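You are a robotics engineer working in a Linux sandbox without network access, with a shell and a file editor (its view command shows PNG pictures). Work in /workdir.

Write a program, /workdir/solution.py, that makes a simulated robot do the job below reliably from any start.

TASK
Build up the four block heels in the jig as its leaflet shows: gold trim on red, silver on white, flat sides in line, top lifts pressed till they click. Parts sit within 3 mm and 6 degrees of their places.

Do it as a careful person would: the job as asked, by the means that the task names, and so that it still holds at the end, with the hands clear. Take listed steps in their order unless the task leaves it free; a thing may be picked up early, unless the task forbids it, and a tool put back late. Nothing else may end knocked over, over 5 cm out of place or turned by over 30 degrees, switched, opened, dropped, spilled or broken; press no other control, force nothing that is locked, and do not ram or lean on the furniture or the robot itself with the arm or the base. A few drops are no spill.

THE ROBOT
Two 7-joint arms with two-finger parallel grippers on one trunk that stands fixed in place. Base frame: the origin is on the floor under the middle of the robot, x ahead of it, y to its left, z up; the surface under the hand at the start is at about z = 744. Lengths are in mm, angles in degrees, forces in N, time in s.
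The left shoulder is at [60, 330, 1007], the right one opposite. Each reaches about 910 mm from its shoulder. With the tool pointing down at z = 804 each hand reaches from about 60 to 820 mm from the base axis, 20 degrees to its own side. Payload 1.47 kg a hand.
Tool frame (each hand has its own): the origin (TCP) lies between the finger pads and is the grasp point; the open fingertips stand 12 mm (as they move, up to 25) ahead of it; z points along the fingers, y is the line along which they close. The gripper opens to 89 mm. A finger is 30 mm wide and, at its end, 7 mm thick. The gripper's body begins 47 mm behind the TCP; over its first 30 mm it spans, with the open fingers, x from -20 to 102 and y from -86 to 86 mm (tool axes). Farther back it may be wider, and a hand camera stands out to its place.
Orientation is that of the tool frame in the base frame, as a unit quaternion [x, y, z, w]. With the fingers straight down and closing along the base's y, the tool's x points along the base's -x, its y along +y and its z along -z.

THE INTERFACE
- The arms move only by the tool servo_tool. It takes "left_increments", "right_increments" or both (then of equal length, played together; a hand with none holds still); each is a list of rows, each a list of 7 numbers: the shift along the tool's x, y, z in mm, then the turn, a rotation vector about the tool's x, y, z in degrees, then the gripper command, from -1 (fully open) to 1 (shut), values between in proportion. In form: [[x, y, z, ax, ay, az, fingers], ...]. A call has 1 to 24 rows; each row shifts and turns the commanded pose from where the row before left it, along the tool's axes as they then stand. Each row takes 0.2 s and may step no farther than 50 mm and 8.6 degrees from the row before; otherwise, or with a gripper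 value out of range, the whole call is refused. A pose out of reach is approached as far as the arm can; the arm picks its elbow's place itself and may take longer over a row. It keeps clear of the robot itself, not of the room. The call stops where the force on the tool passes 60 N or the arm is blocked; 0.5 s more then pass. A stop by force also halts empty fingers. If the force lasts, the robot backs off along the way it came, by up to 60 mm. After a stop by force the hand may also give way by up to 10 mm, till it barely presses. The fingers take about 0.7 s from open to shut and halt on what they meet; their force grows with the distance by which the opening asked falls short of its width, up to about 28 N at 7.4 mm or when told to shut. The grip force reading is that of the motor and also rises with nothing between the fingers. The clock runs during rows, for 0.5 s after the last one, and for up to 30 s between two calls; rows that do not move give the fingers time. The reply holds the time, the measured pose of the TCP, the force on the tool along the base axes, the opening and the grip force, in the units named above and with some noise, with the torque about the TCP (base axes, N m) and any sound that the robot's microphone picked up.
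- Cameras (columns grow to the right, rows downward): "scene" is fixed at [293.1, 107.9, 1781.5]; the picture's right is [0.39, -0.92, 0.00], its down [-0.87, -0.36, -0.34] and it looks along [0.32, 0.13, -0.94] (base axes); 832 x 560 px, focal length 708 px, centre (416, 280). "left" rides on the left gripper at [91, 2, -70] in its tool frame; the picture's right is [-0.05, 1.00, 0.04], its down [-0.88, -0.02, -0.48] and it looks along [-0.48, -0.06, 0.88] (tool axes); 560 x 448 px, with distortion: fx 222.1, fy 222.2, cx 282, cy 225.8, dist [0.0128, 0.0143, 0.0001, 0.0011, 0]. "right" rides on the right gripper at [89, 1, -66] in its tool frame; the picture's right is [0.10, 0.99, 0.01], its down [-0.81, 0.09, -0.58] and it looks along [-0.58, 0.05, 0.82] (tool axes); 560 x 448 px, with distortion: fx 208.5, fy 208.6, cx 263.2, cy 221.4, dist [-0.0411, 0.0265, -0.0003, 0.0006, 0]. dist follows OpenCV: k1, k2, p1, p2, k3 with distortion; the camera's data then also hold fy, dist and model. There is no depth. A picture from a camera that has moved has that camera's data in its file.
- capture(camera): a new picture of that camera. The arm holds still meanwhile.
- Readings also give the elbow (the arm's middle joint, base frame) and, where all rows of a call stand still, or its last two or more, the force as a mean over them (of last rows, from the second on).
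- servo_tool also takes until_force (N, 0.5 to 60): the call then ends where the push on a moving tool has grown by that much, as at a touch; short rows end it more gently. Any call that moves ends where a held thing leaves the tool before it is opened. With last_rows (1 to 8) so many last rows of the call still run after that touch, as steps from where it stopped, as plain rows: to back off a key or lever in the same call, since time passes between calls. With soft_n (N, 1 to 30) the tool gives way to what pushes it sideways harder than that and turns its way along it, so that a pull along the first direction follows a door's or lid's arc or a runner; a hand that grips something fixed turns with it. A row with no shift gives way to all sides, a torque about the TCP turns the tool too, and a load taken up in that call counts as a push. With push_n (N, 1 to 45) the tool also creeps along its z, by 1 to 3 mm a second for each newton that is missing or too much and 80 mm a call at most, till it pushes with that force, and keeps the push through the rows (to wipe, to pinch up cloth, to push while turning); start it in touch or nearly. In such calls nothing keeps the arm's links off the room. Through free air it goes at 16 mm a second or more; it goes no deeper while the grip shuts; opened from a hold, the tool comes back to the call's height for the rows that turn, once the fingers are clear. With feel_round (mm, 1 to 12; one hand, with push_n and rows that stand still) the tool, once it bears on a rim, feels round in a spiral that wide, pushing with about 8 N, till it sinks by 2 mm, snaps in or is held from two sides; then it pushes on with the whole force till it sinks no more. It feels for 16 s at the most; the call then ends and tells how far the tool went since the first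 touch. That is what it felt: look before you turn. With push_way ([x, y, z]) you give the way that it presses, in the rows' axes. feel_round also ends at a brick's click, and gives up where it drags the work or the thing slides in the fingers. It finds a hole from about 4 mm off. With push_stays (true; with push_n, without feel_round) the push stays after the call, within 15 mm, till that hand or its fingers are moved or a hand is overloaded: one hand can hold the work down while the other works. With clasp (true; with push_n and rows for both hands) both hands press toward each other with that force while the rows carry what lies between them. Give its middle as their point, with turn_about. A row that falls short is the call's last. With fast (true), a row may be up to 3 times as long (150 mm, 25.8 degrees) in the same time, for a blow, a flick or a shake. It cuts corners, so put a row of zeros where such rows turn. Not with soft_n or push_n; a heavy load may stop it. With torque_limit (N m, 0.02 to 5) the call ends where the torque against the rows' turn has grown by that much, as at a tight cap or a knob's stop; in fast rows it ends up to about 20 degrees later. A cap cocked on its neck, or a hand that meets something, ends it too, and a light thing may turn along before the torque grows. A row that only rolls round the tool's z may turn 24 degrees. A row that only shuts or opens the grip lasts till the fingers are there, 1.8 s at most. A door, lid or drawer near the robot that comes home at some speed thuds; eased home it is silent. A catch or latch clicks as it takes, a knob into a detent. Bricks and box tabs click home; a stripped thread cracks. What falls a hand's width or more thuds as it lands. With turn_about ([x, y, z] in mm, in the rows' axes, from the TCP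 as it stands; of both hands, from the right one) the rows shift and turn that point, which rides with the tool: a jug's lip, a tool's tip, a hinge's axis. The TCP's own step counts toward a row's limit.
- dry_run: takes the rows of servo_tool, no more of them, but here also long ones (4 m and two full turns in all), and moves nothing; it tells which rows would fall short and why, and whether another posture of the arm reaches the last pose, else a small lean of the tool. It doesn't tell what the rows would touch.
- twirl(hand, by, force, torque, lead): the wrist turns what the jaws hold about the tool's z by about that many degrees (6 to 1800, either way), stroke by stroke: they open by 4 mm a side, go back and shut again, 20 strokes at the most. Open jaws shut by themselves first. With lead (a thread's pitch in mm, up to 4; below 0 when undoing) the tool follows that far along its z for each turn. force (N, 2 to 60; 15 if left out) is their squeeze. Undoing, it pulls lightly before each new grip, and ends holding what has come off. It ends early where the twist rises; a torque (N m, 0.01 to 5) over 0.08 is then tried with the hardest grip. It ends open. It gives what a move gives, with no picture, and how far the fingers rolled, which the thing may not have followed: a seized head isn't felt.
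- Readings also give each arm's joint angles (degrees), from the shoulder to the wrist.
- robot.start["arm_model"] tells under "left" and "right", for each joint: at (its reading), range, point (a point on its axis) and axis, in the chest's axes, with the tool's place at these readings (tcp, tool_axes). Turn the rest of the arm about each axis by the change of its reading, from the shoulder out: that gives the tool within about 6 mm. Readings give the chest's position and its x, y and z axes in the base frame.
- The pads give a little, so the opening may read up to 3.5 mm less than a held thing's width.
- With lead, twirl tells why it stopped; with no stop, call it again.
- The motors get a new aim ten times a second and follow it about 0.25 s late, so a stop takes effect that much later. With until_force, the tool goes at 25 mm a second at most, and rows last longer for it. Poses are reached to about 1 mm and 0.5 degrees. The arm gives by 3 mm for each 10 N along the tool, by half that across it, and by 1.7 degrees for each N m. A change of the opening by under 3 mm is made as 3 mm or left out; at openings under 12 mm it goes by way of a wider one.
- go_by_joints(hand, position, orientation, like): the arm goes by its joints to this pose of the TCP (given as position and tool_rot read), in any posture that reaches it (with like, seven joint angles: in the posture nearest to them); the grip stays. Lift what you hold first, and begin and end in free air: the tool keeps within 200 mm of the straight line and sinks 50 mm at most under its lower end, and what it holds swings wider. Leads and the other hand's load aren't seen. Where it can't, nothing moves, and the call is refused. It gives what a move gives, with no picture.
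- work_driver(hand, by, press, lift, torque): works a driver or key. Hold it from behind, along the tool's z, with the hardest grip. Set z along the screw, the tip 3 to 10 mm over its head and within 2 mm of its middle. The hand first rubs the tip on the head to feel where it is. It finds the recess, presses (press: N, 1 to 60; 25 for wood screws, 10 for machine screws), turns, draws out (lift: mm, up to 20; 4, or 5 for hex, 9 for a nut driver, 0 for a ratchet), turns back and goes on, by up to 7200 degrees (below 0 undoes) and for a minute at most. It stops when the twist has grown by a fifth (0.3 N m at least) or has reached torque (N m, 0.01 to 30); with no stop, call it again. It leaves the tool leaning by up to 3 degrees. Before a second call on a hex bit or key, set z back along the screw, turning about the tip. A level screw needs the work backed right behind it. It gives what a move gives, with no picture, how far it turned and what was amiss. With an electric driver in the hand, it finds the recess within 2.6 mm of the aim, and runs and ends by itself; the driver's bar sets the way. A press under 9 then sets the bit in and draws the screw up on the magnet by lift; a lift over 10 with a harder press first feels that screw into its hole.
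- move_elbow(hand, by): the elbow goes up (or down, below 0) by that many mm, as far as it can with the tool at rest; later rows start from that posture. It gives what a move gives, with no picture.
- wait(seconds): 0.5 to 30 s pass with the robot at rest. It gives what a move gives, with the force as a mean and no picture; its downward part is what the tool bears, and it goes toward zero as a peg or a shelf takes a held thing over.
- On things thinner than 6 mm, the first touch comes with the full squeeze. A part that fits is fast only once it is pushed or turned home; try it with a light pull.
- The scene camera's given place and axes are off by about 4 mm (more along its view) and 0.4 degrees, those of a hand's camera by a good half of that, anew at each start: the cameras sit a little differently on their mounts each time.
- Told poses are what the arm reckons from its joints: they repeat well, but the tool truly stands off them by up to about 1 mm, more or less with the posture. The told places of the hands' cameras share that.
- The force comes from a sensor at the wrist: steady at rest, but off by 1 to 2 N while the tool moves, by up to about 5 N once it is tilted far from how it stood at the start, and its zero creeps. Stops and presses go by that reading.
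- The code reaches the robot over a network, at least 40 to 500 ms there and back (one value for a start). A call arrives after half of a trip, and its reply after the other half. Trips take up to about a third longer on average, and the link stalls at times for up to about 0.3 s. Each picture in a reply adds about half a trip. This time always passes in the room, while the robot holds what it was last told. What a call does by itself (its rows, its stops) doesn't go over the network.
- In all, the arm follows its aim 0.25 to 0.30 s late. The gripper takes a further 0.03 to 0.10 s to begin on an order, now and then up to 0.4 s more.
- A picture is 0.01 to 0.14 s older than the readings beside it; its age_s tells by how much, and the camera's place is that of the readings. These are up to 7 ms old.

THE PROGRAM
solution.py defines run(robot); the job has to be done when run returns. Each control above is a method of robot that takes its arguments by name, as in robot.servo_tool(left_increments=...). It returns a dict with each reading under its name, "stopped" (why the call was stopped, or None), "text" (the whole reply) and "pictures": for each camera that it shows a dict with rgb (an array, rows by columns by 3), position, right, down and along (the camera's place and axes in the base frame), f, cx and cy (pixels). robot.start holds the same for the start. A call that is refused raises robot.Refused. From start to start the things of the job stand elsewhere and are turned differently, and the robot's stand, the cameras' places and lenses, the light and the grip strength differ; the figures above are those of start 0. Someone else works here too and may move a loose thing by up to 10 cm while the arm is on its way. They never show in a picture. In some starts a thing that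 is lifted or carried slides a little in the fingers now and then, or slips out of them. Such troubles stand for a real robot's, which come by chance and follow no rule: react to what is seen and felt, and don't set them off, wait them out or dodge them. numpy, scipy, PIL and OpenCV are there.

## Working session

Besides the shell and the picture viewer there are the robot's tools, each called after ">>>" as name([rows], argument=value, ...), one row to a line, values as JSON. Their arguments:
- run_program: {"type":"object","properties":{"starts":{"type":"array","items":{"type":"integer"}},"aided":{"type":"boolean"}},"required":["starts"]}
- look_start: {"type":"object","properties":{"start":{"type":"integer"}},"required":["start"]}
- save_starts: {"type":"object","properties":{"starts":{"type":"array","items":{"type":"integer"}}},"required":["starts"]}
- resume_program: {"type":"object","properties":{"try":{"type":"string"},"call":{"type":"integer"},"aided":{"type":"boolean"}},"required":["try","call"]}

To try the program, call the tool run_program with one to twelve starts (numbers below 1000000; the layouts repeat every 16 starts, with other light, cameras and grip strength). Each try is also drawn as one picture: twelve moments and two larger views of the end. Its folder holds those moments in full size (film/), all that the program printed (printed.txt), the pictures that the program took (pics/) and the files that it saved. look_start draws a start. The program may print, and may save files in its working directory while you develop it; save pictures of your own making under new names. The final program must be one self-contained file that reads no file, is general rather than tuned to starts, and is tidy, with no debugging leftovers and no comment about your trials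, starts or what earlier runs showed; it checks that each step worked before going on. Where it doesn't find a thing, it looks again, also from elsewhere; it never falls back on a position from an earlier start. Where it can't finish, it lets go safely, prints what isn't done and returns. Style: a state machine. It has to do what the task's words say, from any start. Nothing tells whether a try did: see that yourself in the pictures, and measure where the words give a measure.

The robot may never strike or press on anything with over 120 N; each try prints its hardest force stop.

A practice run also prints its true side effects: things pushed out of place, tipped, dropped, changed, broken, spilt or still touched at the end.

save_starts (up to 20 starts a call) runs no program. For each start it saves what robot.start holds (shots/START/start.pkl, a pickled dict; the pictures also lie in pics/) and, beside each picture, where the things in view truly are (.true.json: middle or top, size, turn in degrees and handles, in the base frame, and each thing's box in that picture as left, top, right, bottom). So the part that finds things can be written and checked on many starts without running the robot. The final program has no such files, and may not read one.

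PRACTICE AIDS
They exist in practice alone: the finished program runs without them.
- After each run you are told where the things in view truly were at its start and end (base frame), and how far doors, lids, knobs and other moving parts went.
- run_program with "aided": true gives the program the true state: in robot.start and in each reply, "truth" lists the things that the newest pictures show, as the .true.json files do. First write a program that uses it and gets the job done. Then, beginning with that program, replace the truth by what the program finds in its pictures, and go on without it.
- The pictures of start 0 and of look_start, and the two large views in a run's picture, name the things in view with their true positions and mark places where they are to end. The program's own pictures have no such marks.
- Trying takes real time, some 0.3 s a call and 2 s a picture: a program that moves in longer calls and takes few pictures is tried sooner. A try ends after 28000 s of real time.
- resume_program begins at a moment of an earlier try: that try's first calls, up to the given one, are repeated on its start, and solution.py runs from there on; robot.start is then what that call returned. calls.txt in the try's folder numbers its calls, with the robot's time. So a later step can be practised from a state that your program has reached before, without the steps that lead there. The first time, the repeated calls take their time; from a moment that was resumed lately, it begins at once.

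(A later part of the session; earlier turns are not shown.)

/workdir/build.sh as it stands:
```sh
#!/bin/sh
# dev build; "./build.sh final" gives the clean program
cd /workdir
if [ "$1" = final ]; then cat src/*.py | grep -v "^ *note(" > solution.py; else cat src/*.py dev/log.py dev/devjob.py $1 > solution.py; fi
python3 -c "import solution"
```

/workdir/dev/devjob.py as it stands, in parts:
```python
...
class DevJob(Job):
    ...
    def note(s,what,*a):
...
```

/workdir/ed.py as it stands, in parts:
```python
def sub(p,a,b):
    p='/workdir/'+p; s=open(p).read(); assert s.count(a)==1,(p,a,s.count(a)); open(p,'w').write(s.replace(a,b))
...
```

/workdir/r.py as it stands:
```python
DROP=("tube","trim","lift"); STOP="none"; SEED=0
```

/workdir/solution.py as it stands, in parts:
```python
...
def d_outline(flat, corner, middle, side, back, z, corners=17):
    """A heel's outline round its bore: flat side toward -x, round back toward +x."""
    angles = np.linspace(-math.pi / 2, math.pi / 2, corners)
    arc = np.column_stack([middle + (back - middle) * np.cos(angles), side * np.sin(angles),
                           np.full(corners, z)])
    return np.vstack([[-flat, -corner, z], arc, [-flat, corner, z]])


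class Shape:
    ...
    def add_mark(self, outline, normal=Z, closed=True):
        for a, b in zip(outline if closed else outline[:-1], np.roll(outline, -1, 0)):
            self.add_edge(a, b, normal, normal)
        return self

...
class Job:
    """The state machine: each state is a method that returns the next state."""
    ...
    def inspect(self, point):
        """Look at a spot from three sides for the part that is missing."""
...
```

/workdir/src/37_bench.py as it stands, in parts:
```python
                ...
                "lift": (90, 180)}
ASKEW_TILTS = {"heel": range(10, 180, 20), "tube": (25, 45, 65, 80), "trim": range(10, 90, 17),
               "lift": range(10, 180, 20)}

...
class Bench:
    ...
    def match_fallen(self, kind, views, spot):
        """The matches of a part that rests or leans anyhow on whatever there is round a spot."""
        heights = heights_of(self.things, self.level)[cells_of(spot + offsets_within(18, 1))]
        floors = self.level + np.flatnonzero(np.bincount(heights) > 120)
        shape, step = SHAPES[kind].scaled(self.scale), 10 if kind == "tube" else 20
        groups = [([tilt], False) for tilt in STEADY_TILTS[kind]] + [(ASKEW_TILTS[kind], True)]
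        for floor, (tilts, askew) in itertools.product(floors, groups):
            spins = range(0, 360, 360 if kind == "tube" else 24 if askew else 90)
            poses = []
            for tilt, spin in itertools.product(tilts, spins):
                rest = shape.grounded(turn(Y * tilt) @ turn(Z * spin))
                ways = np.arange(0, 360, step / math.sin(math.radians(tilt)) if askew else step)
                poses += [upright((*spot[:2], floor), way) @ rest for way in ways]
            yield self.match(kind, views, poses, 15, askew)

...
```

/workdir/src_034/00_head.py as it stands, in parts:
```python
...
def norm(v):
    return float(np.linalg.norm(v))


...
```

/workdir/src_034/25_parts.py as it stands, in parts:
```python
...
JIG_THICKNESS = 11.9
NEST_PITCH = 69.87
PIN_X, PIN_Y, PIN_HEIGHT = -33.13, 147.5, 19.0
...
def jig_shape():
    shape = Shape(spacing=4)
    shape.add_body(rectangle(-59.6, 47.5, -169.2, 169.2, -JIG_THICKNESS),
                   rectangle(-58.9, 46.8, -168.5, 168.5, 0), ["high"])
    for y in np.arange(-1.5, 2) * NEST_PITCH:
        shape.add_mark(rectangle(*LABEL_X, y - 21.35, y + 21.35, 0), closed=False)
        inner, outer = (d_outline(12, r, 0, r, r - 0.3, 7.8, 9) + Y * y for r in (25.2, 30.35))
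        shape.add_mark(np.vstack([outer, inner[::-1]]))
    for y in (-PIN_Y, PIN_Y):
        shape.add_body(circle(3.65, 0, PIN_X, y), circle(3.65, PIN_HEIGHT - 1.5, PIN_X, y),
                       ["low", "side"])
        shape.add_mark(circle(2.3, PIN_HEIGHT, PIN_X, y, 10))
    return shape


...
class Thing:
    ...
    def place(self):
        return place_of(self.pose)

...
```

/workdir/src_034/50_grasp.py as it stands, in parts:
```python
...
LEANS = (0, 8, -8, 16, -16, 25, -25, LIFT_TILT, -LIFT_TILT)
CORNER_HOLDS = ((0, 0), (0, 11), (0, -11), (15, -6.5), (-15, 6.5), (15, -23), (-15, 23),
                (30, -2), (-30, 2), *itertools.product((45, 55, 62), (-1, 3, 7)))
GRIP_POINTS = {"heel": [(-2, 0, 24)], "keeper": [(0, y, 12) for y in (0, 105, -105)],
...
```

```bash
cd /workdir && python3 - <<'E'
from ed import *
p='src/37_bench.py'
sub(p,'''ASKEW_TILTS = {"heel": range(10, 180, 20), "tube": (25, 45, 65, 80), "trim": range(10, 90, 17),
               "lift": range(10, 180, 20)}''','''ASKEW_TILTS = {"heel": range(10, 180, 20), "tube": (8, 25, 45, 65, 80), "trim": range(10, 90, 17),
               "lift": range(10, 180, 20)}''')
sub(p,'''        floors = self.level + np.flatnonzero(np.bincount(heights) > 120)
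''','''        floors = list(self.level + np.flatnonzero(np.bincount(heights) > 120))
        if kind == "tube" and heights.any():
            floors.append(self.jig.place[2] + NEST_HEIGHT * self.scale)
''')
p='src/25_parts.py'
sub(p,'NEST_PITCH = 69.87','NEST_PITCH, NEST_HEIGHT = 69.87, 7.8')
sub(p,'''        inner, outer = (d_outline(12, r, 0, r, r - 0.3, 7.8, 9) + Y * y for r in (25.2, 30.35))
        shape.add_mark(np.vstack([outer, inner[::-1]]))''','''        inner, outer = (d_outline(12, r, 0, r, r - 0.3, NEST_HEIGHT, 9) for r in (25.2, 30.35))
        shape.add_mark(np.vstack([outer, inner[::-1]]) + Y * y)''')
p='src/50_grasp.py'
sub(p,'''CORNER_HOLDS = ((0, 0), (0, 11), (0, -11), (15, -6.5), (-15, 6.5), (15, -23), (-15, 23),
                (30, -2), (-30, 2), *itertools.product((45, 55, 62), (-1, 3, 7)))''','''CORNER_HOLDS = (*((0, aside) for aside in (0, 11, -11, 12.5, -12.5)),
                (15, -6.5), (-15, 6.5), (15, -23), (-15, 23), (30, -2), (-30, 2),
                *itertools.product((45, 55, 62), (-1, 3, 7)))''')
E
cat > dev/lostfirst.py <<'E'


_choose0=Job.choose
def choose(s):
    if s.step.moves==0 and s.step is s.steps[0]:
        s.step=next(t for t in s.steps if not t.done); s.inspect(s.lost_at)
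    return _choose0(s)
Job.choose=choose
E
cat dev/stop.py; echo 'RESUME="/workdir/runs/035_start65/state0273.pkl"; STOP="never"; LOST=(597,200,745)' > r.py; ./build.sh "r.py dev/lostfirst.py"
```

```text
class DevJob(DevJob):
    def choose(s):
        if next((t for t in s.steps if not t.done),s.step).kind==STOP or s.step.troubles>=4: return s.finish
        return Job.choose(s)
```

>>> resume_program(try="035_start65", call=273, aided=true)

```text
start 65: the program ran to its end; ended at 1143 s after 357 calls; force stops 0; side effects: none; picture: runs/037_start65/film.png
truly, at the start (base frame, mm): keeper bar middle [661.0, 298.0, 753.0], turned -91.0 degrees; red block heel middle [545.0, -122.0, 770.0], turned -97.0 degrees; steel heel tube middle [726.0, 441.0, 770.0], turned 177.0 degrees; gold trim plate middle [443.0, 229.0, 751.0], turned 165.0 degrees; red block heel middle [589.0, 554.0, 770.0], turned -60.0 degrees; steel heel tube middle [726.0, 408.0, 770.0], turned -51.0 degrees; gold trim plate middle [486.0, 63.0, 751.0], turned -88.0 degrees; white block heel middle [435.0, -20.0, 770.0], turned -154.0 degrees; steel heel tube middle [726.0, 374.0, 770.0], turned 131.0 degrees; silver trim plate middle [718.0, -17.0, 751.0], turned 23.0 degrees; white block heel middle [425.0, 512.0, 770.0], turned -16.0 degrees; steel heel tube middle [726.0, 340.0, 770.0], turned 115.0 degrees; silver trim plate middle [465.0, 367.0, 751.0], turned -27.0 degrees; top lift middle [738.0, 529.0, 755.0], turned 146.0 degrees; top lift middle [585.0, 443.0, 755.0], turned -149.0 degrees; top lift middle [616.0, 15.0, 755.0], turned 103.0 degrees
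truly, at the end (base frame, mm): keeper bar middle [551.0, 230.0, 766.0], turned 92.0 degrees; red block heel middle [586.0, 269.0, 783.0], turned -89.0 degrees; gold trim plate middle [584.0, 344.0, 810.0], turned -87.0 degrees; red block heel middle [584.0, 344.0, 783.0], turned -90.0 degrees; gold trim plate middle [586.0, 269.0, 810.0], turned -89.0 degrees; white block heel middle [590.0, 118.0, 783.0], turned -88.0 degrees; silver trim plate middle [590.0, 117.0, 810.0], turned -88.0 degrees; white block heel middle [587.0, 193.0, 783.0], turned -88.0 degrees; steel heel tube middle [591.0, 118.0, 796.0], turned 54.0 degrees; silver trim plate middle [587.0, 193.0, 810.0], turned -88.0 degrees; top lift middle [585.0, 344.0, 813.0], turned -88.0 degrees; top lift middle [587.0, 269.0, 813.0], turned -89.0 degrees; top lift middle [587.0, 193.0, 813.0], turned -90.0 degrees; top lift middle [591.0, 118.0, 813.0], turned -90.0 degrees; clamp nut middle [454.0, 621.0, 755.0], turned -68.0 degrees
All four heels are built up.
```

```bash
cd /workdir; grep "^# \(PLAN tube\|error\|! \)" runs/037_start65/log.txt | cut -c1-110; grep -B8 "TROUBLE lift 1" runs/035_start67/log.txt | grep "held\|TROUBLE" | cut -c1-140; cat dev/drop.py
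```

```text
# ! lost at [597. 200. 745.] [([586.0, 269.0, 796.0], -36.0, 0), ([607.0, 209.0, 786.0], 136.0, 7)]
# PLAN tube 3 left [608.47 210.23 766.54] t6>6 g1 lean 0 0 yaw -180 RELAY [691.72 201.14 745.56]
# PLAN tube 3 left [694.52 203.34 745.56] t6>0 g2 lean 6 0 yaw 140 final
# error tube [-1.15  0.08  0.  ] -150.0
# PLAN tube 4 left [726.24 340.12 750.14] t0>0 g2 lean 0 0 yaw 40 final
# error tube [ 0.79 -0.42  0.  ] -59.99999999999999
# error trim [ 0.4  -0.64 -0.  ] 0.8478941072485566
# error trim [ 0.72  0.02 -0.  ] -0.4436320722320292
# error trim [-0.66 -0.41 -0.  ] 0.3605714129787189
# error trim [-0.07 -0.51  0.  ] 0.62414984072117
# error trim [ 0.18 -0.38 -8.53] 5.276860393499141e-17
# error lift [ 0.18 -0.38  0.  ] 0.18885657950917603
# error lift [ 2.01 -0.58  0.  ] 0.5173135646280554
# error trim [ 0.99  0.05 -8.53] -0.4999999999999999
# error lift [0.99 0.05 0.  ] -0.33956571196227603
# error lift [ 1.68 -0.08  0.  ] -0.5559321744049197
# error trim [-1.12 -0.85 -8.53] 5.276860393499141e-17
# error lift [-1.12 -0.85  0.  ] -1.9193171955262782
# error lift [ 0.17 -1.13  0.  ] -2.0163526683758732
# error trim [ 0.66 -0.06 -8.53] 5.276860393499141e-17
# error lift [ 0.66 -0.06  0.  ] -1.2011663072786687
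# error lift [1.37 0.34 0.  ] -1.3598939515968238
# held lift share 0.56 moved [-0.23 -0.46 -0.01] turned [-0.  -0.4 -0.4] true-est [0.1 0.  1. ] yaw -0.5 tilt 36/34.5
# held lift share 0.43 moved [-0.93  0.1   0.61] turned [ 2.1 -0.4  2.9] true-est [0.6 2.  1.2] yaw 1.9 tilt 2/0.5
# TROUBLE lift 1 carry_over the part has slipped
# held lift share 0.43 moved [-0.9   0.17  0.6 ] turned [ 2.1 -0.4  2.8] true-est [0.3 1.9 1.2] yaw 1.9 tilt 2/0.5
# TROUBLE lift 1 carry_over the part has slipped
# held lift share 0.41 moved [-0.87  0.1   0.59] turned [ 2.2 -0.3  3. ] true-est [0.4 1.9 1.2] yaw 2.1 tilt 2/0.4
# TROUBLE lift 1 carry_over the part has slipped


# practice only: let parts fall on their way, and let the real recovery deal with them
class DevJob(DevJob):
    def __init__(s, robot):
        s.rng=np.random.default_rng(int(sum(robot.start['left_position'])*10)+SEED); s.dropped=set()
        super().__init__(robot)
    def choose(s):
        if s.step.troubles>=4 or s.step.moves>9:
            print('GAVE UP',s.step); s.step.done=True
            if s.step.kind in('heel','keeper'): return s.finish
        if next((t for t in s.steps if not t.done),s.step).kind==STOP: return s.finish
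        return Job.choose(s)
    def carry_over(s):
        arm,part=s.arm,s.part
        if part.kind not in DROP or s.step in s.dropped: return Job.carry_over(s)
        s.dropped.add(s.step)
        over=s.step.fit.mouth+(50 if part.kind in('heel','keeper') else 30)
        end=shift(z=over)@s.plan.goal@inverse(arm.hold); f=s.rng.choice([0.4,0.7,0.9,1.0])
        p=place_of(arm.pose)*(1-f)+place_of(end)*f; p[2]=end[2,3]+s.rng.uniform(0,20)*(f<1); way=unit(place_of(end-arm.pose)*(1,1,0))*(40 if f<1 else 10)
        T=moved_to(end,p-way)@turn(Y*s.rng.uniform(-1,1)*(25 if part.kind=='heel' else 3))
        if not arm.reaches(T): T=shift(*-way)@end
        s.hands.go(arm,T,part)
        arm.grip=-1.; arm.nudge(way*2,stride=35); arm.open_to(0); arm.nudge(-way/2)
        s.robot.note('! dropped',f)
        raise Trouble('let fall')
```

```bash
cd /workdir && ./build.sh final && awk 'length>100' solution.py; grep -c "note(" solution.py; wc -l solution.py; rm -rf src_038; cp -r src src_038
```

```text
0
2158 solution.py
```

>>> run_program(starts=[110,111,112,113,114,115,116,117,118,119,120,121])

```text
start 110: the program ran to its end; ended at 874 s after 524 calls; force stops 0; side effects: none; picture: runs/038_start110/film.png
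truly, at the start (base frame, mm): keeper bar middle [662.0, 236.0, 754.0], turned -97.0 degrees; red block heel middle [473.0, 518.0, 770.0], turned 113.0 degrees; steel heel tube middle [747.0, 325.0, 770.0], turned 104.0 degrees; gold trim plate middle [794.0, 516.0, 752.0], turned 101.0 degrees; red block heel middle [394.0, 359.0, 770.0], turned 32.0 degrees; steel heel tube middle [747.0, 294.0, 770.0], turned 22.0 degrees; gold trim plate middle [557.0, -133.0, 752.0], turned 122.0 degrees; white block heel middle [568.0, -58.0, 770.0], turned -25.0 degrees; steel heel tube middle [748.0, 263.0, 770.0], turned -46.0 degrees; silver trim plate middle [639.0, 479.0, 752.0], turned -109.0 degrees; white block heel middle [345.0, 173.0, 770.0], turned 122.0 degrees; steel heel tube middle [748.0, 232.0, 770.0], turned -11.0 degrees; silver trim plate middle [661.0, -223.0, 752.0], turned -112.0 degrees; top lift middle [753.0, 415.0, 756.0], turned -4.0 degrees; top lift middle [744.0, 102.0, 763.0], turned -119.0 degrees; top lift middle [624.0, -20.0, 756.0], turned -8.0 degrees
truly, at the end (base frame, mm): keeper bar middle [533.0, 179.0, 766.0], turned -92.0 degrees; red block heel middle [569.0, 283.0, 781.0], turned -92.0 degrees; gold trim plate middle [569.0, 283.0, 807.0], turned -92.0 degrees; red block heel middle [567.0, 213.0, 781.0], turned -92.0 degrees; gold trim plate middle [568.0, 213.0, 807.0], turned -92.0 degrees; white block heel middle [563.0, 73.0, 781.0], turned -91.0 degrees; silver trim plate middle [565.0, 142.0, 807.0], turned -92.0 degrees; white block heel middle [565.0, 142.0, 781.0], turned -92.0 degrees; silver trim plate middle [563.0, 73.0, 807.0], turned -91.0 degrees; top lift middle [569.0, 283.0, 810.0], turned -91.0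 degrees; top lift middle [567.0, 212.0, 810.0], turned -92.0 degrees; top lift middle [565.0, 142.0, 810.0], turned -91.0 degrees; top lift middle [563.0, 73.0, 810.0], turned -92.0 degrees; spare glue bottle middle [365.0, 629.0, 834.0], turned -124.0 degrees; clamp nut middle [447.0, 662.0, 757.0], turned -99.0 degrees
All four heels are built up.

start 111: the program ran to its end; ended at 1271 s after 705 calls; force stops 0; side effects: none; picture: runs/038_start111/film.png
truly, at the start (base frame, mm): keeper bar middle [785.0, -78.0, 747.0], turned -82.0 degrees; red block heel middle [602.0, 244.0, 762.0], turned -66.0 degrees; steel heel tube middle [791.0, 260.0, 763.0], turned 145.0 degrees; gold trim plate middle [780.0, 391.0, 744.0], turned 169.0 degrees; red block heel middle [568.0, -82.0, 762.0], turned 141.0 degrees; steel heel tube middle [775.0, 233.0, 763.0], turned -119.0 degrees; gold trim plate middle [572.0, 114.0, 744.0], turned 129.0 degrees; white block heel middle [664.0, -289.0, 762.0], turned 12.0 degrees; steel heel tube middle [759.0, 207.0, 763.0], turned -121.0 degrees; silver trim plate middle [404.0, -219.0, 744.0], turned -43.0 degrees; white block heel middle [432.0, 104.0, 762.0], turned -131.0 degrees; steel heel tube middle [742.0, 180.0, 763.0], turned 15.0 degrees; silver trim plate middle [644.0, -402.0, 744.0], turned 152.0 degrees; top lift middle [695.0, -229.0, 749.0], turned -20.0 degrees; top lift middle [481.0, -182.0, 749.0], turned -88.0 degrees; top lift middle [767.0, -291.0, 749.0], turned -62.0 degrees
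truly, at the end (base frame, mm): keeper bar middle [642.0, -1.0, 759.0], turned -87.0 degrees; red block heel middle [670.0, 106.0, 774.0], turned -87.0 degrees; gold trim plate middle [670.0, 106.0, 800.0], turned -87.0 degrees; red block heel middle [673.0, 35.0, 774.0], turned -86.0 degrees; gold trim plate middle [673.0, 35.0, 800.0], turned -86.0 degrees; white block heel middle [678.0, -105.0, 774.0], turned -87.0 degrees; steel heel tube middle [677.0, -35.0, 786.0], turned -114.0 degrees; silver trim plate middle [677.0, -35.0, 800.0], turned -87.0 degrees; white block heel middle [677.0, -35.0, 774.0], turned -87.0 degrees; steel heel tube middle [678.0, -105.0, 786.0], turned -10.0 degrees; silver trim plate middle [678.0, -105.0, 800.0], turned -87.0 degrees; top lift middle [677.0, -35.0, 802.0], turned -89.0 degrees; top lift middle [671.0, 106.0, 802.0], turned -87.0 degrees; top lift middle [678.0, -105.0, 802.0], turned -88.0 degrees; top lift middle [673.0, 35.0, 802.0], turned -88.0 degrees
keeper: the part is not where it was
All four heels are built up.

start 112: the program ran to its end; ended at 822 s after 525 calls; force stops 0; side effects: none; picture: runs/038_start112/film.png
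truly, at the start (base frame, mm): keeper bar middle [670.0, 244.0, 751.0], turned 92.0 degrees; red block heel middle [482.0, 646.0, 766.0], turned -3.0 degrees; steel heel tube middle [717.0, 430.0, 766.0], turned 80.0 degrees; gold trim plate middle [592.0, 78.0, 748.0], turned -15.0 degrees; red block heel middle [411.0, 283.0, 766.0], turned -102.0 degrees; steel heel tube middle [720.0, 399.0, 766.0], turned 63.0 degrees; gold trim plate middle [621.0, 546.0, 748.0], turned -161.0 degrees; white block heel middle [747.0, -124.0, 766.0], turned 95.0 degrees; steel heel tube middle [723.0, 368.0, 766.0], turned 82.0 degrees; silver trim plate middle [715.0, 563.0, 748.0], turned -31.0 degrees; white block heel middle [761.0, -49.0, 766.0], turned 6.0 degrees; steel heel tube middle [725.0, 337.0, 766.0], turned -107.0 degrees; silver trim plate middle [660.0, 7.0, 748.0], turned -119.0 degrees; top lift middle [766.0, 250.0, 760.0], turned -93.0 degrees; top lift middle [506.0, 244.0, 753.0], turned 6.0 degrees; top lift middle [394.0, 97.0, 753.0], turned -10.0 degrees
truly, at the end (base frame, mm): keeper bar middle [566.0, 263.0, 762.0], turned 92.0 degrees; red block heel middle [594.0, 370.0, 778.0], turned -88.0 degrees; gold trim plate middle [598.0, 300.0, 804.0], turned -88.0 degrees; red block heel middle [597.0, 300.0, 778.0], turned -89.0 degrees; gold trim plate middle [595.0, 369.0, 804.0], turned -88.0 degrees; white block heel middle [602.0, 160.0, 778.0], turned -88.0 degrees; silver trim plate middle [600.0, 231.0, 804.0], turned -87.0 degrees; white block heel middle [599.0, 231.0, 778.0], turned -87.0 degrees; silver trim plate middle [604.0, 160.0, 804.0], turned -87.0 degrees; top lift middle [595.0, 370.0, 806.0], turned -91.0 degrees;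 top lift middle [597.0, 300.0, 806.0], turned -88.0 degrees; top lift middle [600.0, 231.0, 806.0], turned -87.0 degrees; top lift middle [603.0, 160.0, 806.0], turned -88.0 degrees; glue bottle middle [289.0, 540.0, 830.0], turned 130.0 degrees; spare glue bottle middle [432.0, 490.0, 830.0], turned -148.0 degrees; clamp nut middle [449.0, 708.0, 753.0], turned -108.0 degrees
All four heels are built up.

start 113: the program ran to its end; ended at 1146 s after 564 calls; force stops 0; side effects: none; picture: runs/038_start113/film.png
truly, at the start (base frame, mm): keeper bar middle [661.0, 298.0, 753.0], turned -91.0 degrees; red block heel middle [545.0, -122.0, 770.0], turned -97.0 degrees; steel heel tube middle [726.0, 441.0, 770.0], turned 177.0 degrees; gold trim plate middle [443.0, 229.0, 751.0], turned 165.0 degrees; red block heel middle [589.0, 554.0, 770.0], turned -60.0 degrees; steel heel tube middle [726.0, 408.0, 770.0], turned -51.0 degrees; gold trim plate middle [486.0, 63.0, 751.0], turned -88.0 degrees; white block heel middle [435.0, -20.0, 770.0], turned -154.0 degrees; steel heel tube middle [726.0, 374.0, 770.0], turned 131.0 degrees; silver trim plate middle [718.0, -17.0, 751.0], turned 23.0 degrees; white block heel middle [425.0, 512.0, 770.0], turned -16.0 degrees; steel heel tube middle [726.0, 340.0, 770.0], turned 115.0 degrees; silver trim plate middle [465.0, 367.0, 751.0], turned -27.0 degrees; top lift middle [738.0, 529.0, 755.0], turned 146.0 degrees; top lift middle [585.0, 443.0, 755.0], turned -149.0 degrees; top lift middle [616.0, 15.0, 755.0], turned 103.0 degrees
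truly, at the end (base frame, mm): keeper bar middle [551.0, 230.0, 766.0], turned -88.0 degrees; red block heel middle [585.0, 269.0, 783.0], turned -89.0 degrees; gold trim plate middle [585.0, 345.0, 810.0], turned -89.0 degrees; red block heel middle [584.0, 345.0, 783.0], turned -89.0 degrees; gold trim plate middle [586.0, 269.0, 810.0], turned -89.0 degrees; white block heel middle [588.0, 118.0, 783.0], turned -88.0 degrees; silver trim plate middle [588.0, 118.0, 810.0], turned -89.0 degrees; white block heel middle [588.0, 194.0, 783.0], turned -89.0 degrees; silver trim plate middle [589.0, 194.0, 810.0], turned -89.0 degrees; top lift middle [584.0, 345.0, 813.0], turned -89.0 degrees; top lift middle [588.0, 118.0, 813.0], turned -90.0 degrees; top lift middle [586.0, 270.0, 813.0], turned -88.0 degrees; top lift middle [589.0, 194.0, 813.0], turned -89.0 degrees; clamp nut middle [454.0, 621.0, 755.0], turned -68.0 degrees
All four heels are built up.

start 114: the program ran to its end; ended at 1037 s after 640 calls; force stops 0; side effects: none; picture: runs/038_start114/film.png
truly, at the start (base frame, mm): keeper bar middle [718.0, 169.0, 738.0], turned -72.0 degrees; red block heel middle [492.0, 415.0, 755.0], turned -85.0 degrees; steel heel tube middle [752.0, 334.0, 755.0], turned 37.0 degrees; gold trim plate middle [618.0, -236.0, 735.0], turned -41.0 degrees; red block heel middle [658.0, 385.0, 755.0], turned 4.0 degrees; steel heel tube middle [756.0, 300.0, 755.0], turned 18.0 degrees; gold trim plate middle [721.0, -93.0, 735.0], turned -162.0 degrees; white block heel middle [804.0, -247.0, 755.0], turned 10.0 degrees; steel heel tube middle [761.0, 267.0, 755.0], turned -114.0 degrees; silver trim plate middle [815.0,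 405.0, 735.0], turned 112.0 degrees; white block heel middle [502.0, -181.0, 755.0], turned -176.0 degrees; steel heel tube middle [766.0, 233.0, 755.0], turned -122.0 degrees; silver trim plate middle [433.0, 144.0, 735.0], turned 110.0 degrees; top lift middle [535.0, 130.0, 740.0], turned 0.0 degrees; top lift middle [816.0, 109.0, 748.0], turned -103.0 degrees; top lift middle [454.0, 33.0, 740.0], turned -116.0 degrees
truly, at the end (base frame, mm): keeper bar middle [590.0, 121.0, 751.0], turned -82.0 degrees; red block heel middle [610.0, 239.0, 768.0], turned -82.0 degrees; gold trim plate middle [620.0, 163.0, 796.0], turned -82.0 degrees; red block heel middle [620.0, 163.0, 768.0], turned -82.0 degrees; gold trim plate middle [610.0, 239.0, 796.0], turned -82.0 degrees; white block heel middle [642.0, 11.0, 768.0], turned -82.0 degrees; silver trim plate middle [632.0, 87.0, 796.0], turned -85.0 degrees; white block heel middle [631.0, 87.0, 768.0], turned -87.0 degrees; steel heel tube middle [642.0, 12.0, 781.0], turned -113.0 degrees; silver trim plate middle [642.0, 12.0, 796.0], turned -82.0 degrees; top lift middle [611.0, 239.0, 799.0], turned -82.0 degrees; top lift middle [620.0, 163.0, 799.0], turned -82.0 degrees; top lift middle [632.0, 87.0, 799.0], turned -82.0 degrees; top lift middle [642.0, 11.0, 799.0], turned -83.0 degrees; clamp nut middle [405.0, 599.0, 741.0], turned -107.0 degrees
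heel 3: the part is not where it was
All four heels are built up.

start 115: the program ran to its end; ended at 1173 s after 687 calls; force stops 0; side effects: none; picture: runs/038_start115/film.png
truly, at the start (base frame, mm): keeper bar middle [702.0, 8.0, 750.0], turned -76.0 degrees; red block heel middle [550.0, -211.0, 767.0], turned -24.0 degrees; steel heel tube middle [677.0, 330.0, 767.0], turned 57.0 degrees; gold trim plate middle [689.0, 405.0, 748.0], turned -68.0 degrees; red block heel middle [597.0, 424.0, 767.0], turned 107.0 degrees; steel heel tube middle [683.0, 297.0, 767.0], turned -44.0 degrees; gold trim plate middle [436.0, 420.0, 748.0], turned -145.0 degrees; white block heel middle [513.0, 288.0, 767.0], turned 127.0 degrees; steel heel tube middle [689.0, 265.0, 767.0], turned 118.0 degrees; silver trim plate middle [438.0, -131.0, 748.0], turned -82.0 degrees; white block heel middle [591.0, -328.0, 767.0], turned -13.0 degrees; steel heel tube middle [695.0, 232.0, 767.0], turned 3.0 degrees; silver trim plate middle [645.0, -159.0, 748.0], turned 54.0 degrees; top lift middle [452.0, -4.0, 752.0], turned 67.0 degrees; top lift middle [680.0, -311.0, 752.0], turned 135.0 degrees; top lift middle [509.0, 179.0, 752.0], turned 117.0 degrees
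truly, at the end (base frame, mm): keeper bar middle [568.0, 79.0, 763.0], turned -86.0 degrees; red block heel middle [599.0, 119.0, 779.0], turned -88.0 degrees; gold trim plate middle [599.0, 119.0, 807.0], turned -85.0 degrees; red block heel middle [594.0, 193.0, 779.0], turned -87.0 degrees; gold trim plate middle [594.0, 193.0, 807.0], turned -87.0 degrees; white block heel middle [605.0, 44.0, 779.0], turned -86.0 degrees; steel heel tube middle [605.0, 44.0, 792.0], turned 145.0 degrees; silver trim plate middle [605.0, 43.0, 807.0], turned -88.0 degrees; white block heel middle [610.0, -31.0, 779.0], turned -86.0 degrees; steel heel tube middle [610.0, -30.0, 792.0], turned -39.0 degrees; silver trim plate middle [611.0, -31.0, 807.0], turned -86.0 degrees; top lift middle [599.0, 119.0, 809.0], turned -87.0 degrees; top lift middle [610.0, -31.0, 809.0], turned -86.0 degrees; top lift middle [595.0, 193.0, 809.0], turned -87.0 degrees; top lift middle [605.0, 44.0, 809.0], turned -87.0 degrees; spare glue bottle middle [297.0, 554.0, 829.0], turned 93.0 degrees
heel 1: the part is not where it was
lift 2: the left arm was stopped on its way: stopped (left hand): the held thing left the tool; the commanded pose is now the measured one
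All four heels are built up.

start 116: the program ran to its end; ended at 1255 s after 650 calls; force stops 0; side effects: none; picture: runs/038_start116/film.png
truly, at the start (base frame, mm): keeper bar middle [655.0, -2.0, 745.0], turned -90.0 degrees; red block heel middle [433.0, 77.0, 762.0], turned -90.0 degrees; steel heel tube middle [745.0, 198.0, 763.0], turned -7.0 degrees; gold trim plate middle [700.0, 263.0, 742.0], turned -35.0 degrees; red block heel middle [478.0, 386.0, 762.0], turned 28.0 degrees; steel heel tube middle [735.0, 165.0, 763.0], turned -167.0 degrees; gold trim plate middle [443.0, -186.0, 742.0], turned -78.0 degrees; white block heel middle [405.0, -286.0, 762.0], turned 4.0 degrees; steel heel tube middle [724.0, 132.0, 763.0], turned -91.0 degrees; silver trim plate middle [583.0, -313.0, 742.0], turned -13.0 degrees; white block heel middle [512.0, -314.0, 762.0], turned 37.0 degrees; steel heel tube middle [713.0, 100.0, 763.0], turned 62.0 degrees; silver trim plate middle [761.0, 267.0, 742.0], turned 61.0 degrees; top lift middle [499.0, -25.0, 747.0], turned 179.0 degrees; top lift middle [518.0, 256.0, 747.0], turned -12.0 degrees; top lift middle [628.0, -233.0, 747.0], turned -143.0 degrees
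truly, at the end (base frame, mm): keeper bar middle [552.0, 11.0, 758.0], turned 91.0 degrees; red block heel middle [587.0, 51.0, 775.0], turned -89.0 degrees; gold trim plate middle [586.0, 128.0, 804.0], turned -89.0 degrees; red block heel middle [586.0, 127.0, 775.0], turned -89.0 degrees; gold trim plate middle [587.0, 51.0, 804.0], turned -89.0 degrees; white block heel middle [588.0, -27.0, 775.0], turned -90.0 degrees; silver trim plate middle [590.0, -105.0, 804.0], turned -89.0 degrees; white block heel middle [589.0, -105.0, 775.0], turned -89.0 degrees; steel heel tube middle [589.0, -105.0, 788.0], turned 42.0 degrees; silver trim plate middle [589.0, -27.0, 804.0], turned -90.0 degrees; top lift middle [587.0, 51.0, 806.0], turned -90.0 degrees; top lift middle [587.0, 127.0, 806.0], turned -89.0 degrees; top lift middle [589.0, -27.0, 806.0], turned -89.0 degrees; top lift middle [589.0, -105.0, 806.0], turned -89.0 degrees
heel 2: the part did not come along
keeper: the fingers met something
keeper: the part is not where it was
All four heels are built up.

start 117: the program ran to its end; ended at 983 s after 537 calls; force stops 0; side effects: none; picture: runs/038_start117/film.png
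truly, at the start (base frame, mm): keeper bar middle [707.0, -72.0, 743.0], turned -98.0 degrees; red block heel middle [514.0, -232.0, 759.0], turned -106.0 degrees; steel heel tube middle [704.0, 249.0, 759.0], turned 160.0 degrees; gold trim plate middle [756.0, -306.0, 741.0], turned -172.0 degrees; red block heel middle [434.0, 73.0, 759.0], turned 72.0 degrees; steel heel tube middle [722.0, 224.0, 759.0], turned -146.0 degrees; gold trim plate middle [768.0, 342.0, 741.0], turned -42.0 degrees; white block heel middle [521.0, 266.0, 759.0], turned -57.0 degrees; steel heel tube middle [739.0, 199.0, 759.0], turned 168.0 degrees; silver trim plate middle [535.0, 360.0, 741.0], turned -121.0 degrees; white block heel middle [423.0, -139.0, 759.0], turned -172.0 degrees; steel heel tube middle [757.0, 174.0, 759.0], turned -108.0 degrees; silver trim plate middle [539.0, -348.0, 741.0], turned 64.0 degrees; top lift middle [668.0, 294.0, 745.0], turned 106.0 degrees; top lift middle [497.0, -55.0, 745.0], turned 29.0 degrees; top lift middle [660.0, -277.0, 745.0], turned 149.0 degrees
truly, at the end (base frame, mm): keeper bar middle [594.0, 19.0, 755.0], turned -92.0 degrees; red block heel middle [626.0, 52.0, 770.0], turned -92.0 degrees; gold trim plate middle [627.0, 52.0, 796.0], turned -92.0 degrees; red block heel middle [628.0, 122.0, 770.0], turned -91.0 degrees; steel heel tube middle [626.0, 52.0, 782.0], turned -144.0 degrees; gold trim plate middle [628.0, 122.0, 796.0], turned -92.0 degrees; white block heel middle [624.0, -17.0, 770.0], turned -91.0 degrees; steel heel tube middle [625.0, -17.0, 782.0], turned 150.0 degrees; silver trim plate middle [625.0, -16.0, 796.0], turned -92.0 degrees; white block heel middle [622.0, -85.0, 770.0], turned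 -92.0 degrees; silver trim plate middle [622.0, -85.0, 796.0], turned -93.0 degrees; top lift middle [629.0, 122.0, 798.0], turned -93.0 degrees; top lift middle [626.0, 52.0, 798.0], turned -93.0 degrees; top lift middle [622.0, -85.0, 798.0], turned -93.0 degrees; top lift middle [624.0, -17.0, 798.0], turned -92.0 degrees; spare glue bottle middle [414.0, 532.0, 823.0], turned 94.0 degrees
All four heels are built up.

start 118: the program ran to its end; ended at 1039 s after 565 calls; force stops 0; side effects: none; picture: runs/038_start118/film.png
truly, at the start (base frame, mm): keeper bar middle [661.0, 94.0, 740.0], turned -94.0 degrees; red block heel middle [428.0, 204.0, 755.0], turned -167.0 degrees; steel heel tube middle [734.0, 200.0, 756.0], turned 133.0 degrees; gold trim plate middle [550.0, 229.0, 737.0], turned 99.0 degrees; red block heel middle [503.0, -319.0, 755.0], turned -41.0 degrees; steel heel tube middle [728.0, 170.0, 756.0], turned -19.0 degrees; gold trim plate middle [655.0, -141.0, 737.0], turned 35.0 degrees; white block heel middle [461.0, -166.0, 755.0], turned -103.0 degrees; steel heel tube middle [721.0, 139.0, 756.0], turned -35.0 degrees; silver trim plate middle [536.0, -251.0, 737.0], turned 13.0 degrees; white block heel middle [615.0, 332.0, 755.0], turned 14.0 degrees; steel heel tube middle [715.0, 109.0, 756.0], turned -131.0 degrees; silver trim plate middle [302.0, 268.0, 737.0], turned 134.0 degrees; top lift middle [734.0, -259.0, 742.0], turned 75.0 degrees; top lift middle [543.0, -161.0, 742.0], turned -33.0 degrees; top lift middle [449.0, -22.0, 742.0], turned -85.0 degrees
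truly, at the end (base frame, mm): keeper bar middle [540.0, 29.0, 752.0], turned -87.0 degrees; red block heel middle [568.0, 135.0, 767.0], turned -87.0 degrees; gold trim plate middle [570.0, 135.0, 793.0], turned -86.0 degrees; red block heel middle [570.0, 65.0, 767.0], turned -88.0 degrees; gold trim plate middle [570.0, 66.0, 793.0], turned -88.0 degrees; white block heel middle [577.0, -74.0, 767.0], turned -88.0 degrees; silver trim plate middle [577.0, -74.0, 793.0], turned -88.0 degrees; white block heel middle [574.0, -4.0, 767.0], turned -86.0 degrees; steel heel tube middle [577.0, -74.0, 779.0], turned -111.0 degrees; silver trim plate middle [574.0, -4.0, 793.0], turned -88.0 degrees; top lift middle [574.0, -4.0, 795.0], turned -87.0 degrees; top lift middle [570.0, 65.0, 795.0], turned -86.0 degrees; top lift middle [569.0, 135.0, 795.0], turned -87.0 degrees; top lift middle [577.0, -74.0, 795.0], turned -91.0 degrees
All four heels are built up.

start 119: the program ran to its end; ended at 1189 s after 606 calls; force stops 0; side effects: none; picture: runs/038_start119/film.png
truly, at the start (base frame, mm): keeper bar middle [694.0, -36.0, 740.0], turned -80.0 degrees; red block heel middle [406.0, -197.0, 757.0], turned 150.0 degrees; steel heel tube middle [782.0, 219.0, 757.0], turned -127.0 degrees; gold trim plate middle [451.0, 95.0, 737.0], turned -153.0 degrees; red block heel middle [746.0, 323.0, 757.0], turned -129.0 degrees; steel heel tube middle [779.0, 186.0, 757.0], turned -25.0 degrees; gold trim plate middle [691.0, -295.0, 737.0], turned 82.0 degrees; white block heel middle [470.0, -59.0, 757.0], turned -72.0 degrees; steel heel tube middle [776.0, 153.0, 757.0], turned 21.0 degrees; silver trim plate middle [480.0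, -329.0, 737.0], turned -7.0 degrees; white block heel middle [446.0, 265.0, 757.0], turned 130.0 degrees; steel heel tube middle [773.0, 119.0, 757.0], turned 3.0 degrees; silver trim plate middle [653.0, 277.0, 737.0], turned 68.0 degrees; top lift middle [562.0, -237.0, 742.0], turned -42.0 degrees; top lift middle [459.0, 38.0, 742.0], turned -177.0 degrees; top lift middle [679.0, -244.0, 742.0], turned -80.0 degrees
truly, at the end (base frame, mm): keeper bar middle [567.0, -20.0, 753.0], turned -87.0 degrees; red block heel middle [600.0, 20.0, 769.0], turned -87.0 degrees; gold trim plate middle [597.0, 94.0, 797.0], turned -87.0 degrees; red block heel middle [596.0, 95.0, 769.0], turned -88.0 degrees; gold trim plate middle [601.0, 20.0, 797.0], turned -87.0 degrees; white block heel middle [606.0, -131.0, 769.0], turned -87.0 degrees; steel heel tube middle [604.0, -55.0, 782.0], turned -9.0 degrees; silver trim plate middle [607.0, -130.0, 797.0], turned -87.0 degrees; white block heel middle [604.0, -55.0, 769.0], turned -86.0 degrees; steel heel tube middle [607.0, -131.0, 782.0], turned -4.0 degrees; silver trim plate middle [604.0, -55.0, 797.0], turned -86.0 degrees; top lift middle [600.0, 20.0, 799.0], turned -87.0 degrees; top lift middle [597.0, 95.0, 799.0], turned -88.0 degrees; top lift middle [604.0, -55.0, 799.0], turned -85.0 degrees; top lift middle [607.0, -131.0, 799.0], turned -87.0 degrees
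heel 4: the part did not come along
All four heels are built up.

start 120: the program ran to its end; ended at 972 s after 594 calls; force stops 0; side effects: none; picture: runs/038_start120/film.png
truly, at the start (base frame, mm): keeper bar middle [686.0, 99.0, 738.0], turned -85.0 degrees; red block heel middle [476.0, -267.0, 755.0], turned -164.0 degrees; steel heel tube middle [747.0, 319.0, 755.0], turned -77.0 degrees; gold trim plate middle [805.0, 348.0, 735.0], turned 82.0 degrees; red block heel middle [463.0, 207.0, 755.0], turned 166.0 degrees; steel heel tube middle [754.0, 286.0, 755.0], turned -46.0 degrees; gold trim plate middle [614.0, -173.0, 735.0], turned -158.0 degrees; white block heel middle [488.0, -111.0, 755.0], turned -25.0 degrees; steel heel tube middle [762.0, 253.0, 755.0], turned 23.0 degrees; silver trim plate middle [724.0, -185.0, 735.0], turned -154.0 degrees; white block heel middle [373.0, 315.0, 755.0], turned -29.0 degrees; steel heel tube middle [770.0, 220.0, 755.0], turned 120.0 degrees; silver trim plate middle [704.0, 458.0, 735.0], turned 41.0 degrees; top lift middle [458.0, 88.0, 740.0], turned -21.0 degrees; top lift middle [787.0, 72.0, 748.0], turned 138.0 degrees; top lift middle [776.0, -246.0, 740.0], turned -66.0 degrees
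truly, at the end (base frame, mm): keeper bar middle [577.0, 97.0, 751.0], turned -83.0 degrees; red block heel middle [608.0, 139.0, 768.0], turned -84.0 degrees; gold trim plate middle [599.0, 216.0, 796.0], turned -82.0 degrees; red block heel middle [599.0, 216.0, 768.0], turned -82.0 degrees; gold trim plate middle [608.0, 139.0, 796.0], turned -84.0 degrees; white block heel middle [627.0, -13.0, 768.0], turned -83.0 degrees; silver trim plate middle [627.0, -12.0, 796.0], turned -83.0 degrees; white block heel middle [618.0, 63.0, 768.0], turned -82.0 degrees; silver trim plate middle [618.0, 64.0, 796.0], turned -83.0 degrees; top lift middle [600.0, 216.0, 798.0], turned -83.0 degrees; top lift middle [608.0, 139.0, 798.0], turned -85.0 degrees; top lift middle [627.0, -13.0, 798.0], turned -83.0 degrees; top lift middle [618.0, 63.0, 798.0], turned -83.0 degrees; spare glue bottle middle [381.0, 482.0, 817.0], turned 139.0 degrees; clamp nut middle [419.0, 602.0, 740.0], turned -86.0 degrees
heel 2: the part is not where it was
tube 3: it did not go in
All four heels are built up.

start 121: the program ran to its end; ended at 1026 s after 618 calls; force stops 0; side effects: none; picture: runs/038_start121/film.png
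truly, at the start (base frame, mm): keeper bar middle [649.0, 28.0, 752.0], turned -86.0 degrees; red block heel middle [499.0, 219.0, 768.0], turned 6.0 degrees; steel heel tube middle [744.0, 181.0, 768.0], turned -84.0 degrees; gold trim plate middle [475.0, 63.0, 750.0], turned 137.0 degrees; red block heel middle [557.0, 246.0, 768.0], turned 171.0 degrees; steel heel tube middle [749.0, 151.0, 768.0], turned -105.0 degrees; gold trim plate middle [606.0, -209.0, 750.0], turned 164.0 degrees; white block heel middle [399.0, -65.0, 768.0], turned 20.0 degrees; steel heel tube middle [755.0, 121.0, 768.0], turned 140.0 degrees; silver trim plate middle [661.0, 307.0, 750.0], turned -160.0 degrees; white block heel middle [437.0, 9.0, 768.0], turned -132.0 degrees; steel heel tube middle [761.0, 90.0, 768.0], turned -180.0 degrees; silver trim plate middle [519.0, -333.0, 750.0], turned -23.0 degrees; top lift middle [583.0, 188.0, 754.0], turned -174.0 degrees; top lift middle [753.0, -315.0, 754.0], turned -76.0 degrees; top lift middle [466.0, -217.0, 754.0], turned 42.0 degrees
truly, at the end (base frame, mm): keeper bar middle [539.0, -1.0, 764.0], turned -89.0 degrees; red block heel middle [570.0, 34.0, 779.0], turned -89.0 degrees; gold trim plate middle [570.0, 105.0, 805.0], turned -88.0 degrees; red block heel middle [569.0, 104.0, 779.0], turned -87.0 degrees; steel heel tube middle [571.0, 34.0, 791.0], turned -135.0 degrees; gold trim plate middle [571.0, 34.0, 805.0], turned -88.0 degrees; white block heel middle [571.0, -105.0, 779.0], turned -89.0 degrees; steel heel tube middle [571.0, -36.0, 791.0], turned 108.0 degrees; silver trim plate middle [571.0, -36.0, 805.0], turned -89.0 degrees; white block heel middle [571.0, -36.0, 779.0], turned -89.0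 degrees; silver trim plate middle [571.0, -105.0, 805.0], turned -89.0 degrees; top lift middle [570.0, 104.0, 807.0], turned -89.0 degrees; top lift middle [571.0, -105.0, 807.0], turned -88.0 degrees; top lift middle [571.0, 34.0, 807.0], turned -89.0 degrees; top lift middle [571.0, -36.0, 807.0], turned -90.0 degrees
tube 1: the left arm was stopped on its way: stopped (left hand): the held thing left the tool; the commanded pose is now the measured one
All four heels are built up.
```

```bash
cd /workdir
cat > t.py <<'E'
import numpy as np
# keeper x,y,yaw ; then per nest (from +y): heel, trim, lift as x,y,yaw
D={110:[(533,179,-92),(569,283,-92,569,283,-92,569,283,-91),(567,213,-92,568,213,-92,567,212,-92),(565,142,-92,565,142,-92,565,142,-91),(563,73,-91,563,73,-91,563,73,-92)],
111:[(642,-1,-87),(670,106,-87,670,106,-87,671,106,-87),(673,35,-86,673,35,-86,673,35,-88),(677,-35,-87,677,-35,-87,677,-35,-89),(678,-105,-87,678,-105,-87,678,-105,-88)],
112:[(566,263,-88),(594,370,-88,595,369,-88,595,370,-91),(597,300,-89,598,300,-88,597,300,-88),(599,231,-87,600,231,-87,600,231,-87),(602,160,-88,604,160,-87,603,160,-88)],
113:[(551,230,-88),(584,345,-89,585,345,-89,584,345,-89),(585,269,-89,586,269,-89,586,270,-88),(588,194,-89,589,194,-89,589,194,-89),(588,118,-88,588,118,-89,588,118,-90)],
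114:[(590,121,-82),(610,239,-82,610,239,-82,611,239,-82),(620,163,-82,620,163,-82,620,163,-82),(631,87,-87,632,87,-85,632,87,-82),(642,11,-82,642,12,-82,642,11,-83)],
115:[(568,79,-86),(594,193,-87,594,193,-87,595,193,-87),(599,119,-88,599,119,-85,599,119,-87),(605,44,-86,605,43,-88,605,44,-87),(610,-31,-86,611,-31,-86,610,-31,-86)],
116:[(552,11,-89),(586,127,-89,586,128,-89,587,127,-89),(587,51,-89,587,51,-89,587,51,-90),(588,-27,-90,589,-27,-90,589,-27,-89),(589,-105,-89,590,-105,-89,589,-105,-89)],
117:[(594,19,-92),(628,122,-91,628,122,-92,629,122,-93),(626,52,-92,627,52,-92,626,52,-93),(624,-17,-91,625,-16,-92,624,-17,-92),(622,-85,-92,622,-85,-93,622,-85,-93)],
118:[(540,29,-87),(568,135,-87,570,135,-86,569,135,-87),(570,65,-88,570,66,-88,570,65,-86),(574,-4,-86,574,-4,-88,574,-4,-87),(577,-74,-88,577,-74,-88,577,-74,-91)],
119:[(567,-20,-87),(596,95,-88,597,94,-87,597,95,-88),(600,20,-87,601,20,-87,600,20,-87),(604,-55,-86,604,-55,-86,604,-55,-85),(606,-131,-87,607,-130,-87,607,-131,-87)],
120:[(577,97,-83),(599,216,-82,599,216,-82,600,216,-83),(608,139,-84,608,139,-84,608,139,-85),(618,63,-82,618,64,-83,618,63,-83),(627,-13,-83,627,-12,-83,627,-13,-83)],
121:[(539,-1,-89),(569,104,-87,570,105,-88,570,104,-89),(570,34,-89,571,34,-88,571,34,-89),(571,-36,-89,571,-36,-89,571,-36,-90),(571,-105,-89,571,-105,-89,571,-105,-88)]}
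for s,(k,*N) in D.items():
    N=np.array(N,float).reshape(4,3,3); d=N[0,0,:2]-N[3,0,:2]; sc=np.hypot(*d)/3/69.87
    a=np.radians(k[2]+90); ex=np.array([np.cos(a),np.sin(a)]); ey=np.array([-ex[1],ex[0]])
    P=np.array(k[:2])+sc*(33.13*ex+np.outer(1.5-np.arange(4),69.87*ey))
    e=N[...,:2]-P[:,None]
    print(s,'max mm %.1f'%np.linalg.norm(e,axis=2).max(),'heel dx',(e[:,0]@ex).round(1),'max deg',np.abs(N[...,2]-k[2]).max())
E
python3 t.py; python3 - <<'E'
import glob,json,numpy as np,cv2
from dev.pc import *
ims=[]
for s in range(110,122):
    im=cv2.imread(sorted(glob.glob(f'runs/038_start{s}/film/11_*'))[0]); im=cv2.resize(im,(416,280),interpolation=cv2.INTER_AREA); cv2.putText(im,str(s),(5,20),0,.6,(0,255,255),2); ims.append(im)
cv2.imwrite('v/a.png',np.vstack([np.hstack(ims[i:i+4]) for i in (0,4,8)]))
E
```

```text
110 max mm 0.9 heel dx [-0.9 -0.4  0.1  0.5] max deg 1.0
111 max mm 2.9 heel dx [ 0.2 -0.5 -0.2 -2.9] max deg 2.0
112 max mm 2.3 heel dx [-1.5 -0.9 -1.4 -0.8] max deg 3.0
113 max mm 2.8 heel dx [ 1.1 -0.5 -0.2 -2.8] max deg 2.0
114 max mm 1.4 heel dx [-0.2 -0.8 -0.5 -0.2] max deg 5.0
115 max mm 1.8 heel dx [-1.6 -1.8 -1.  -1.3] max deg 2.0
116 max mm 1.8 heel dx [-0.7 -1.  -1.3 -1.7] max deg 1.0
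117 max mm 2.4 heel dx [-2.3 -1.9 -1.5 -1.1] max deg 1.0
118 max mm 2.5 heel dx [ 0.4 -1.2 -0.8 -1.5] max deg 4.0
119 max mm 2.6 heel dx [-0.8 -0.7 -0.6 -2.6] max deg 2.0
120 max mm 1.1 heel dx [-0.1 -0.6  0.1 -0.2] max deg 2.0
121 max mm 2.9 heel dx [-1.2 -1.4 -1.7 -2.9] max deg 2.0
```

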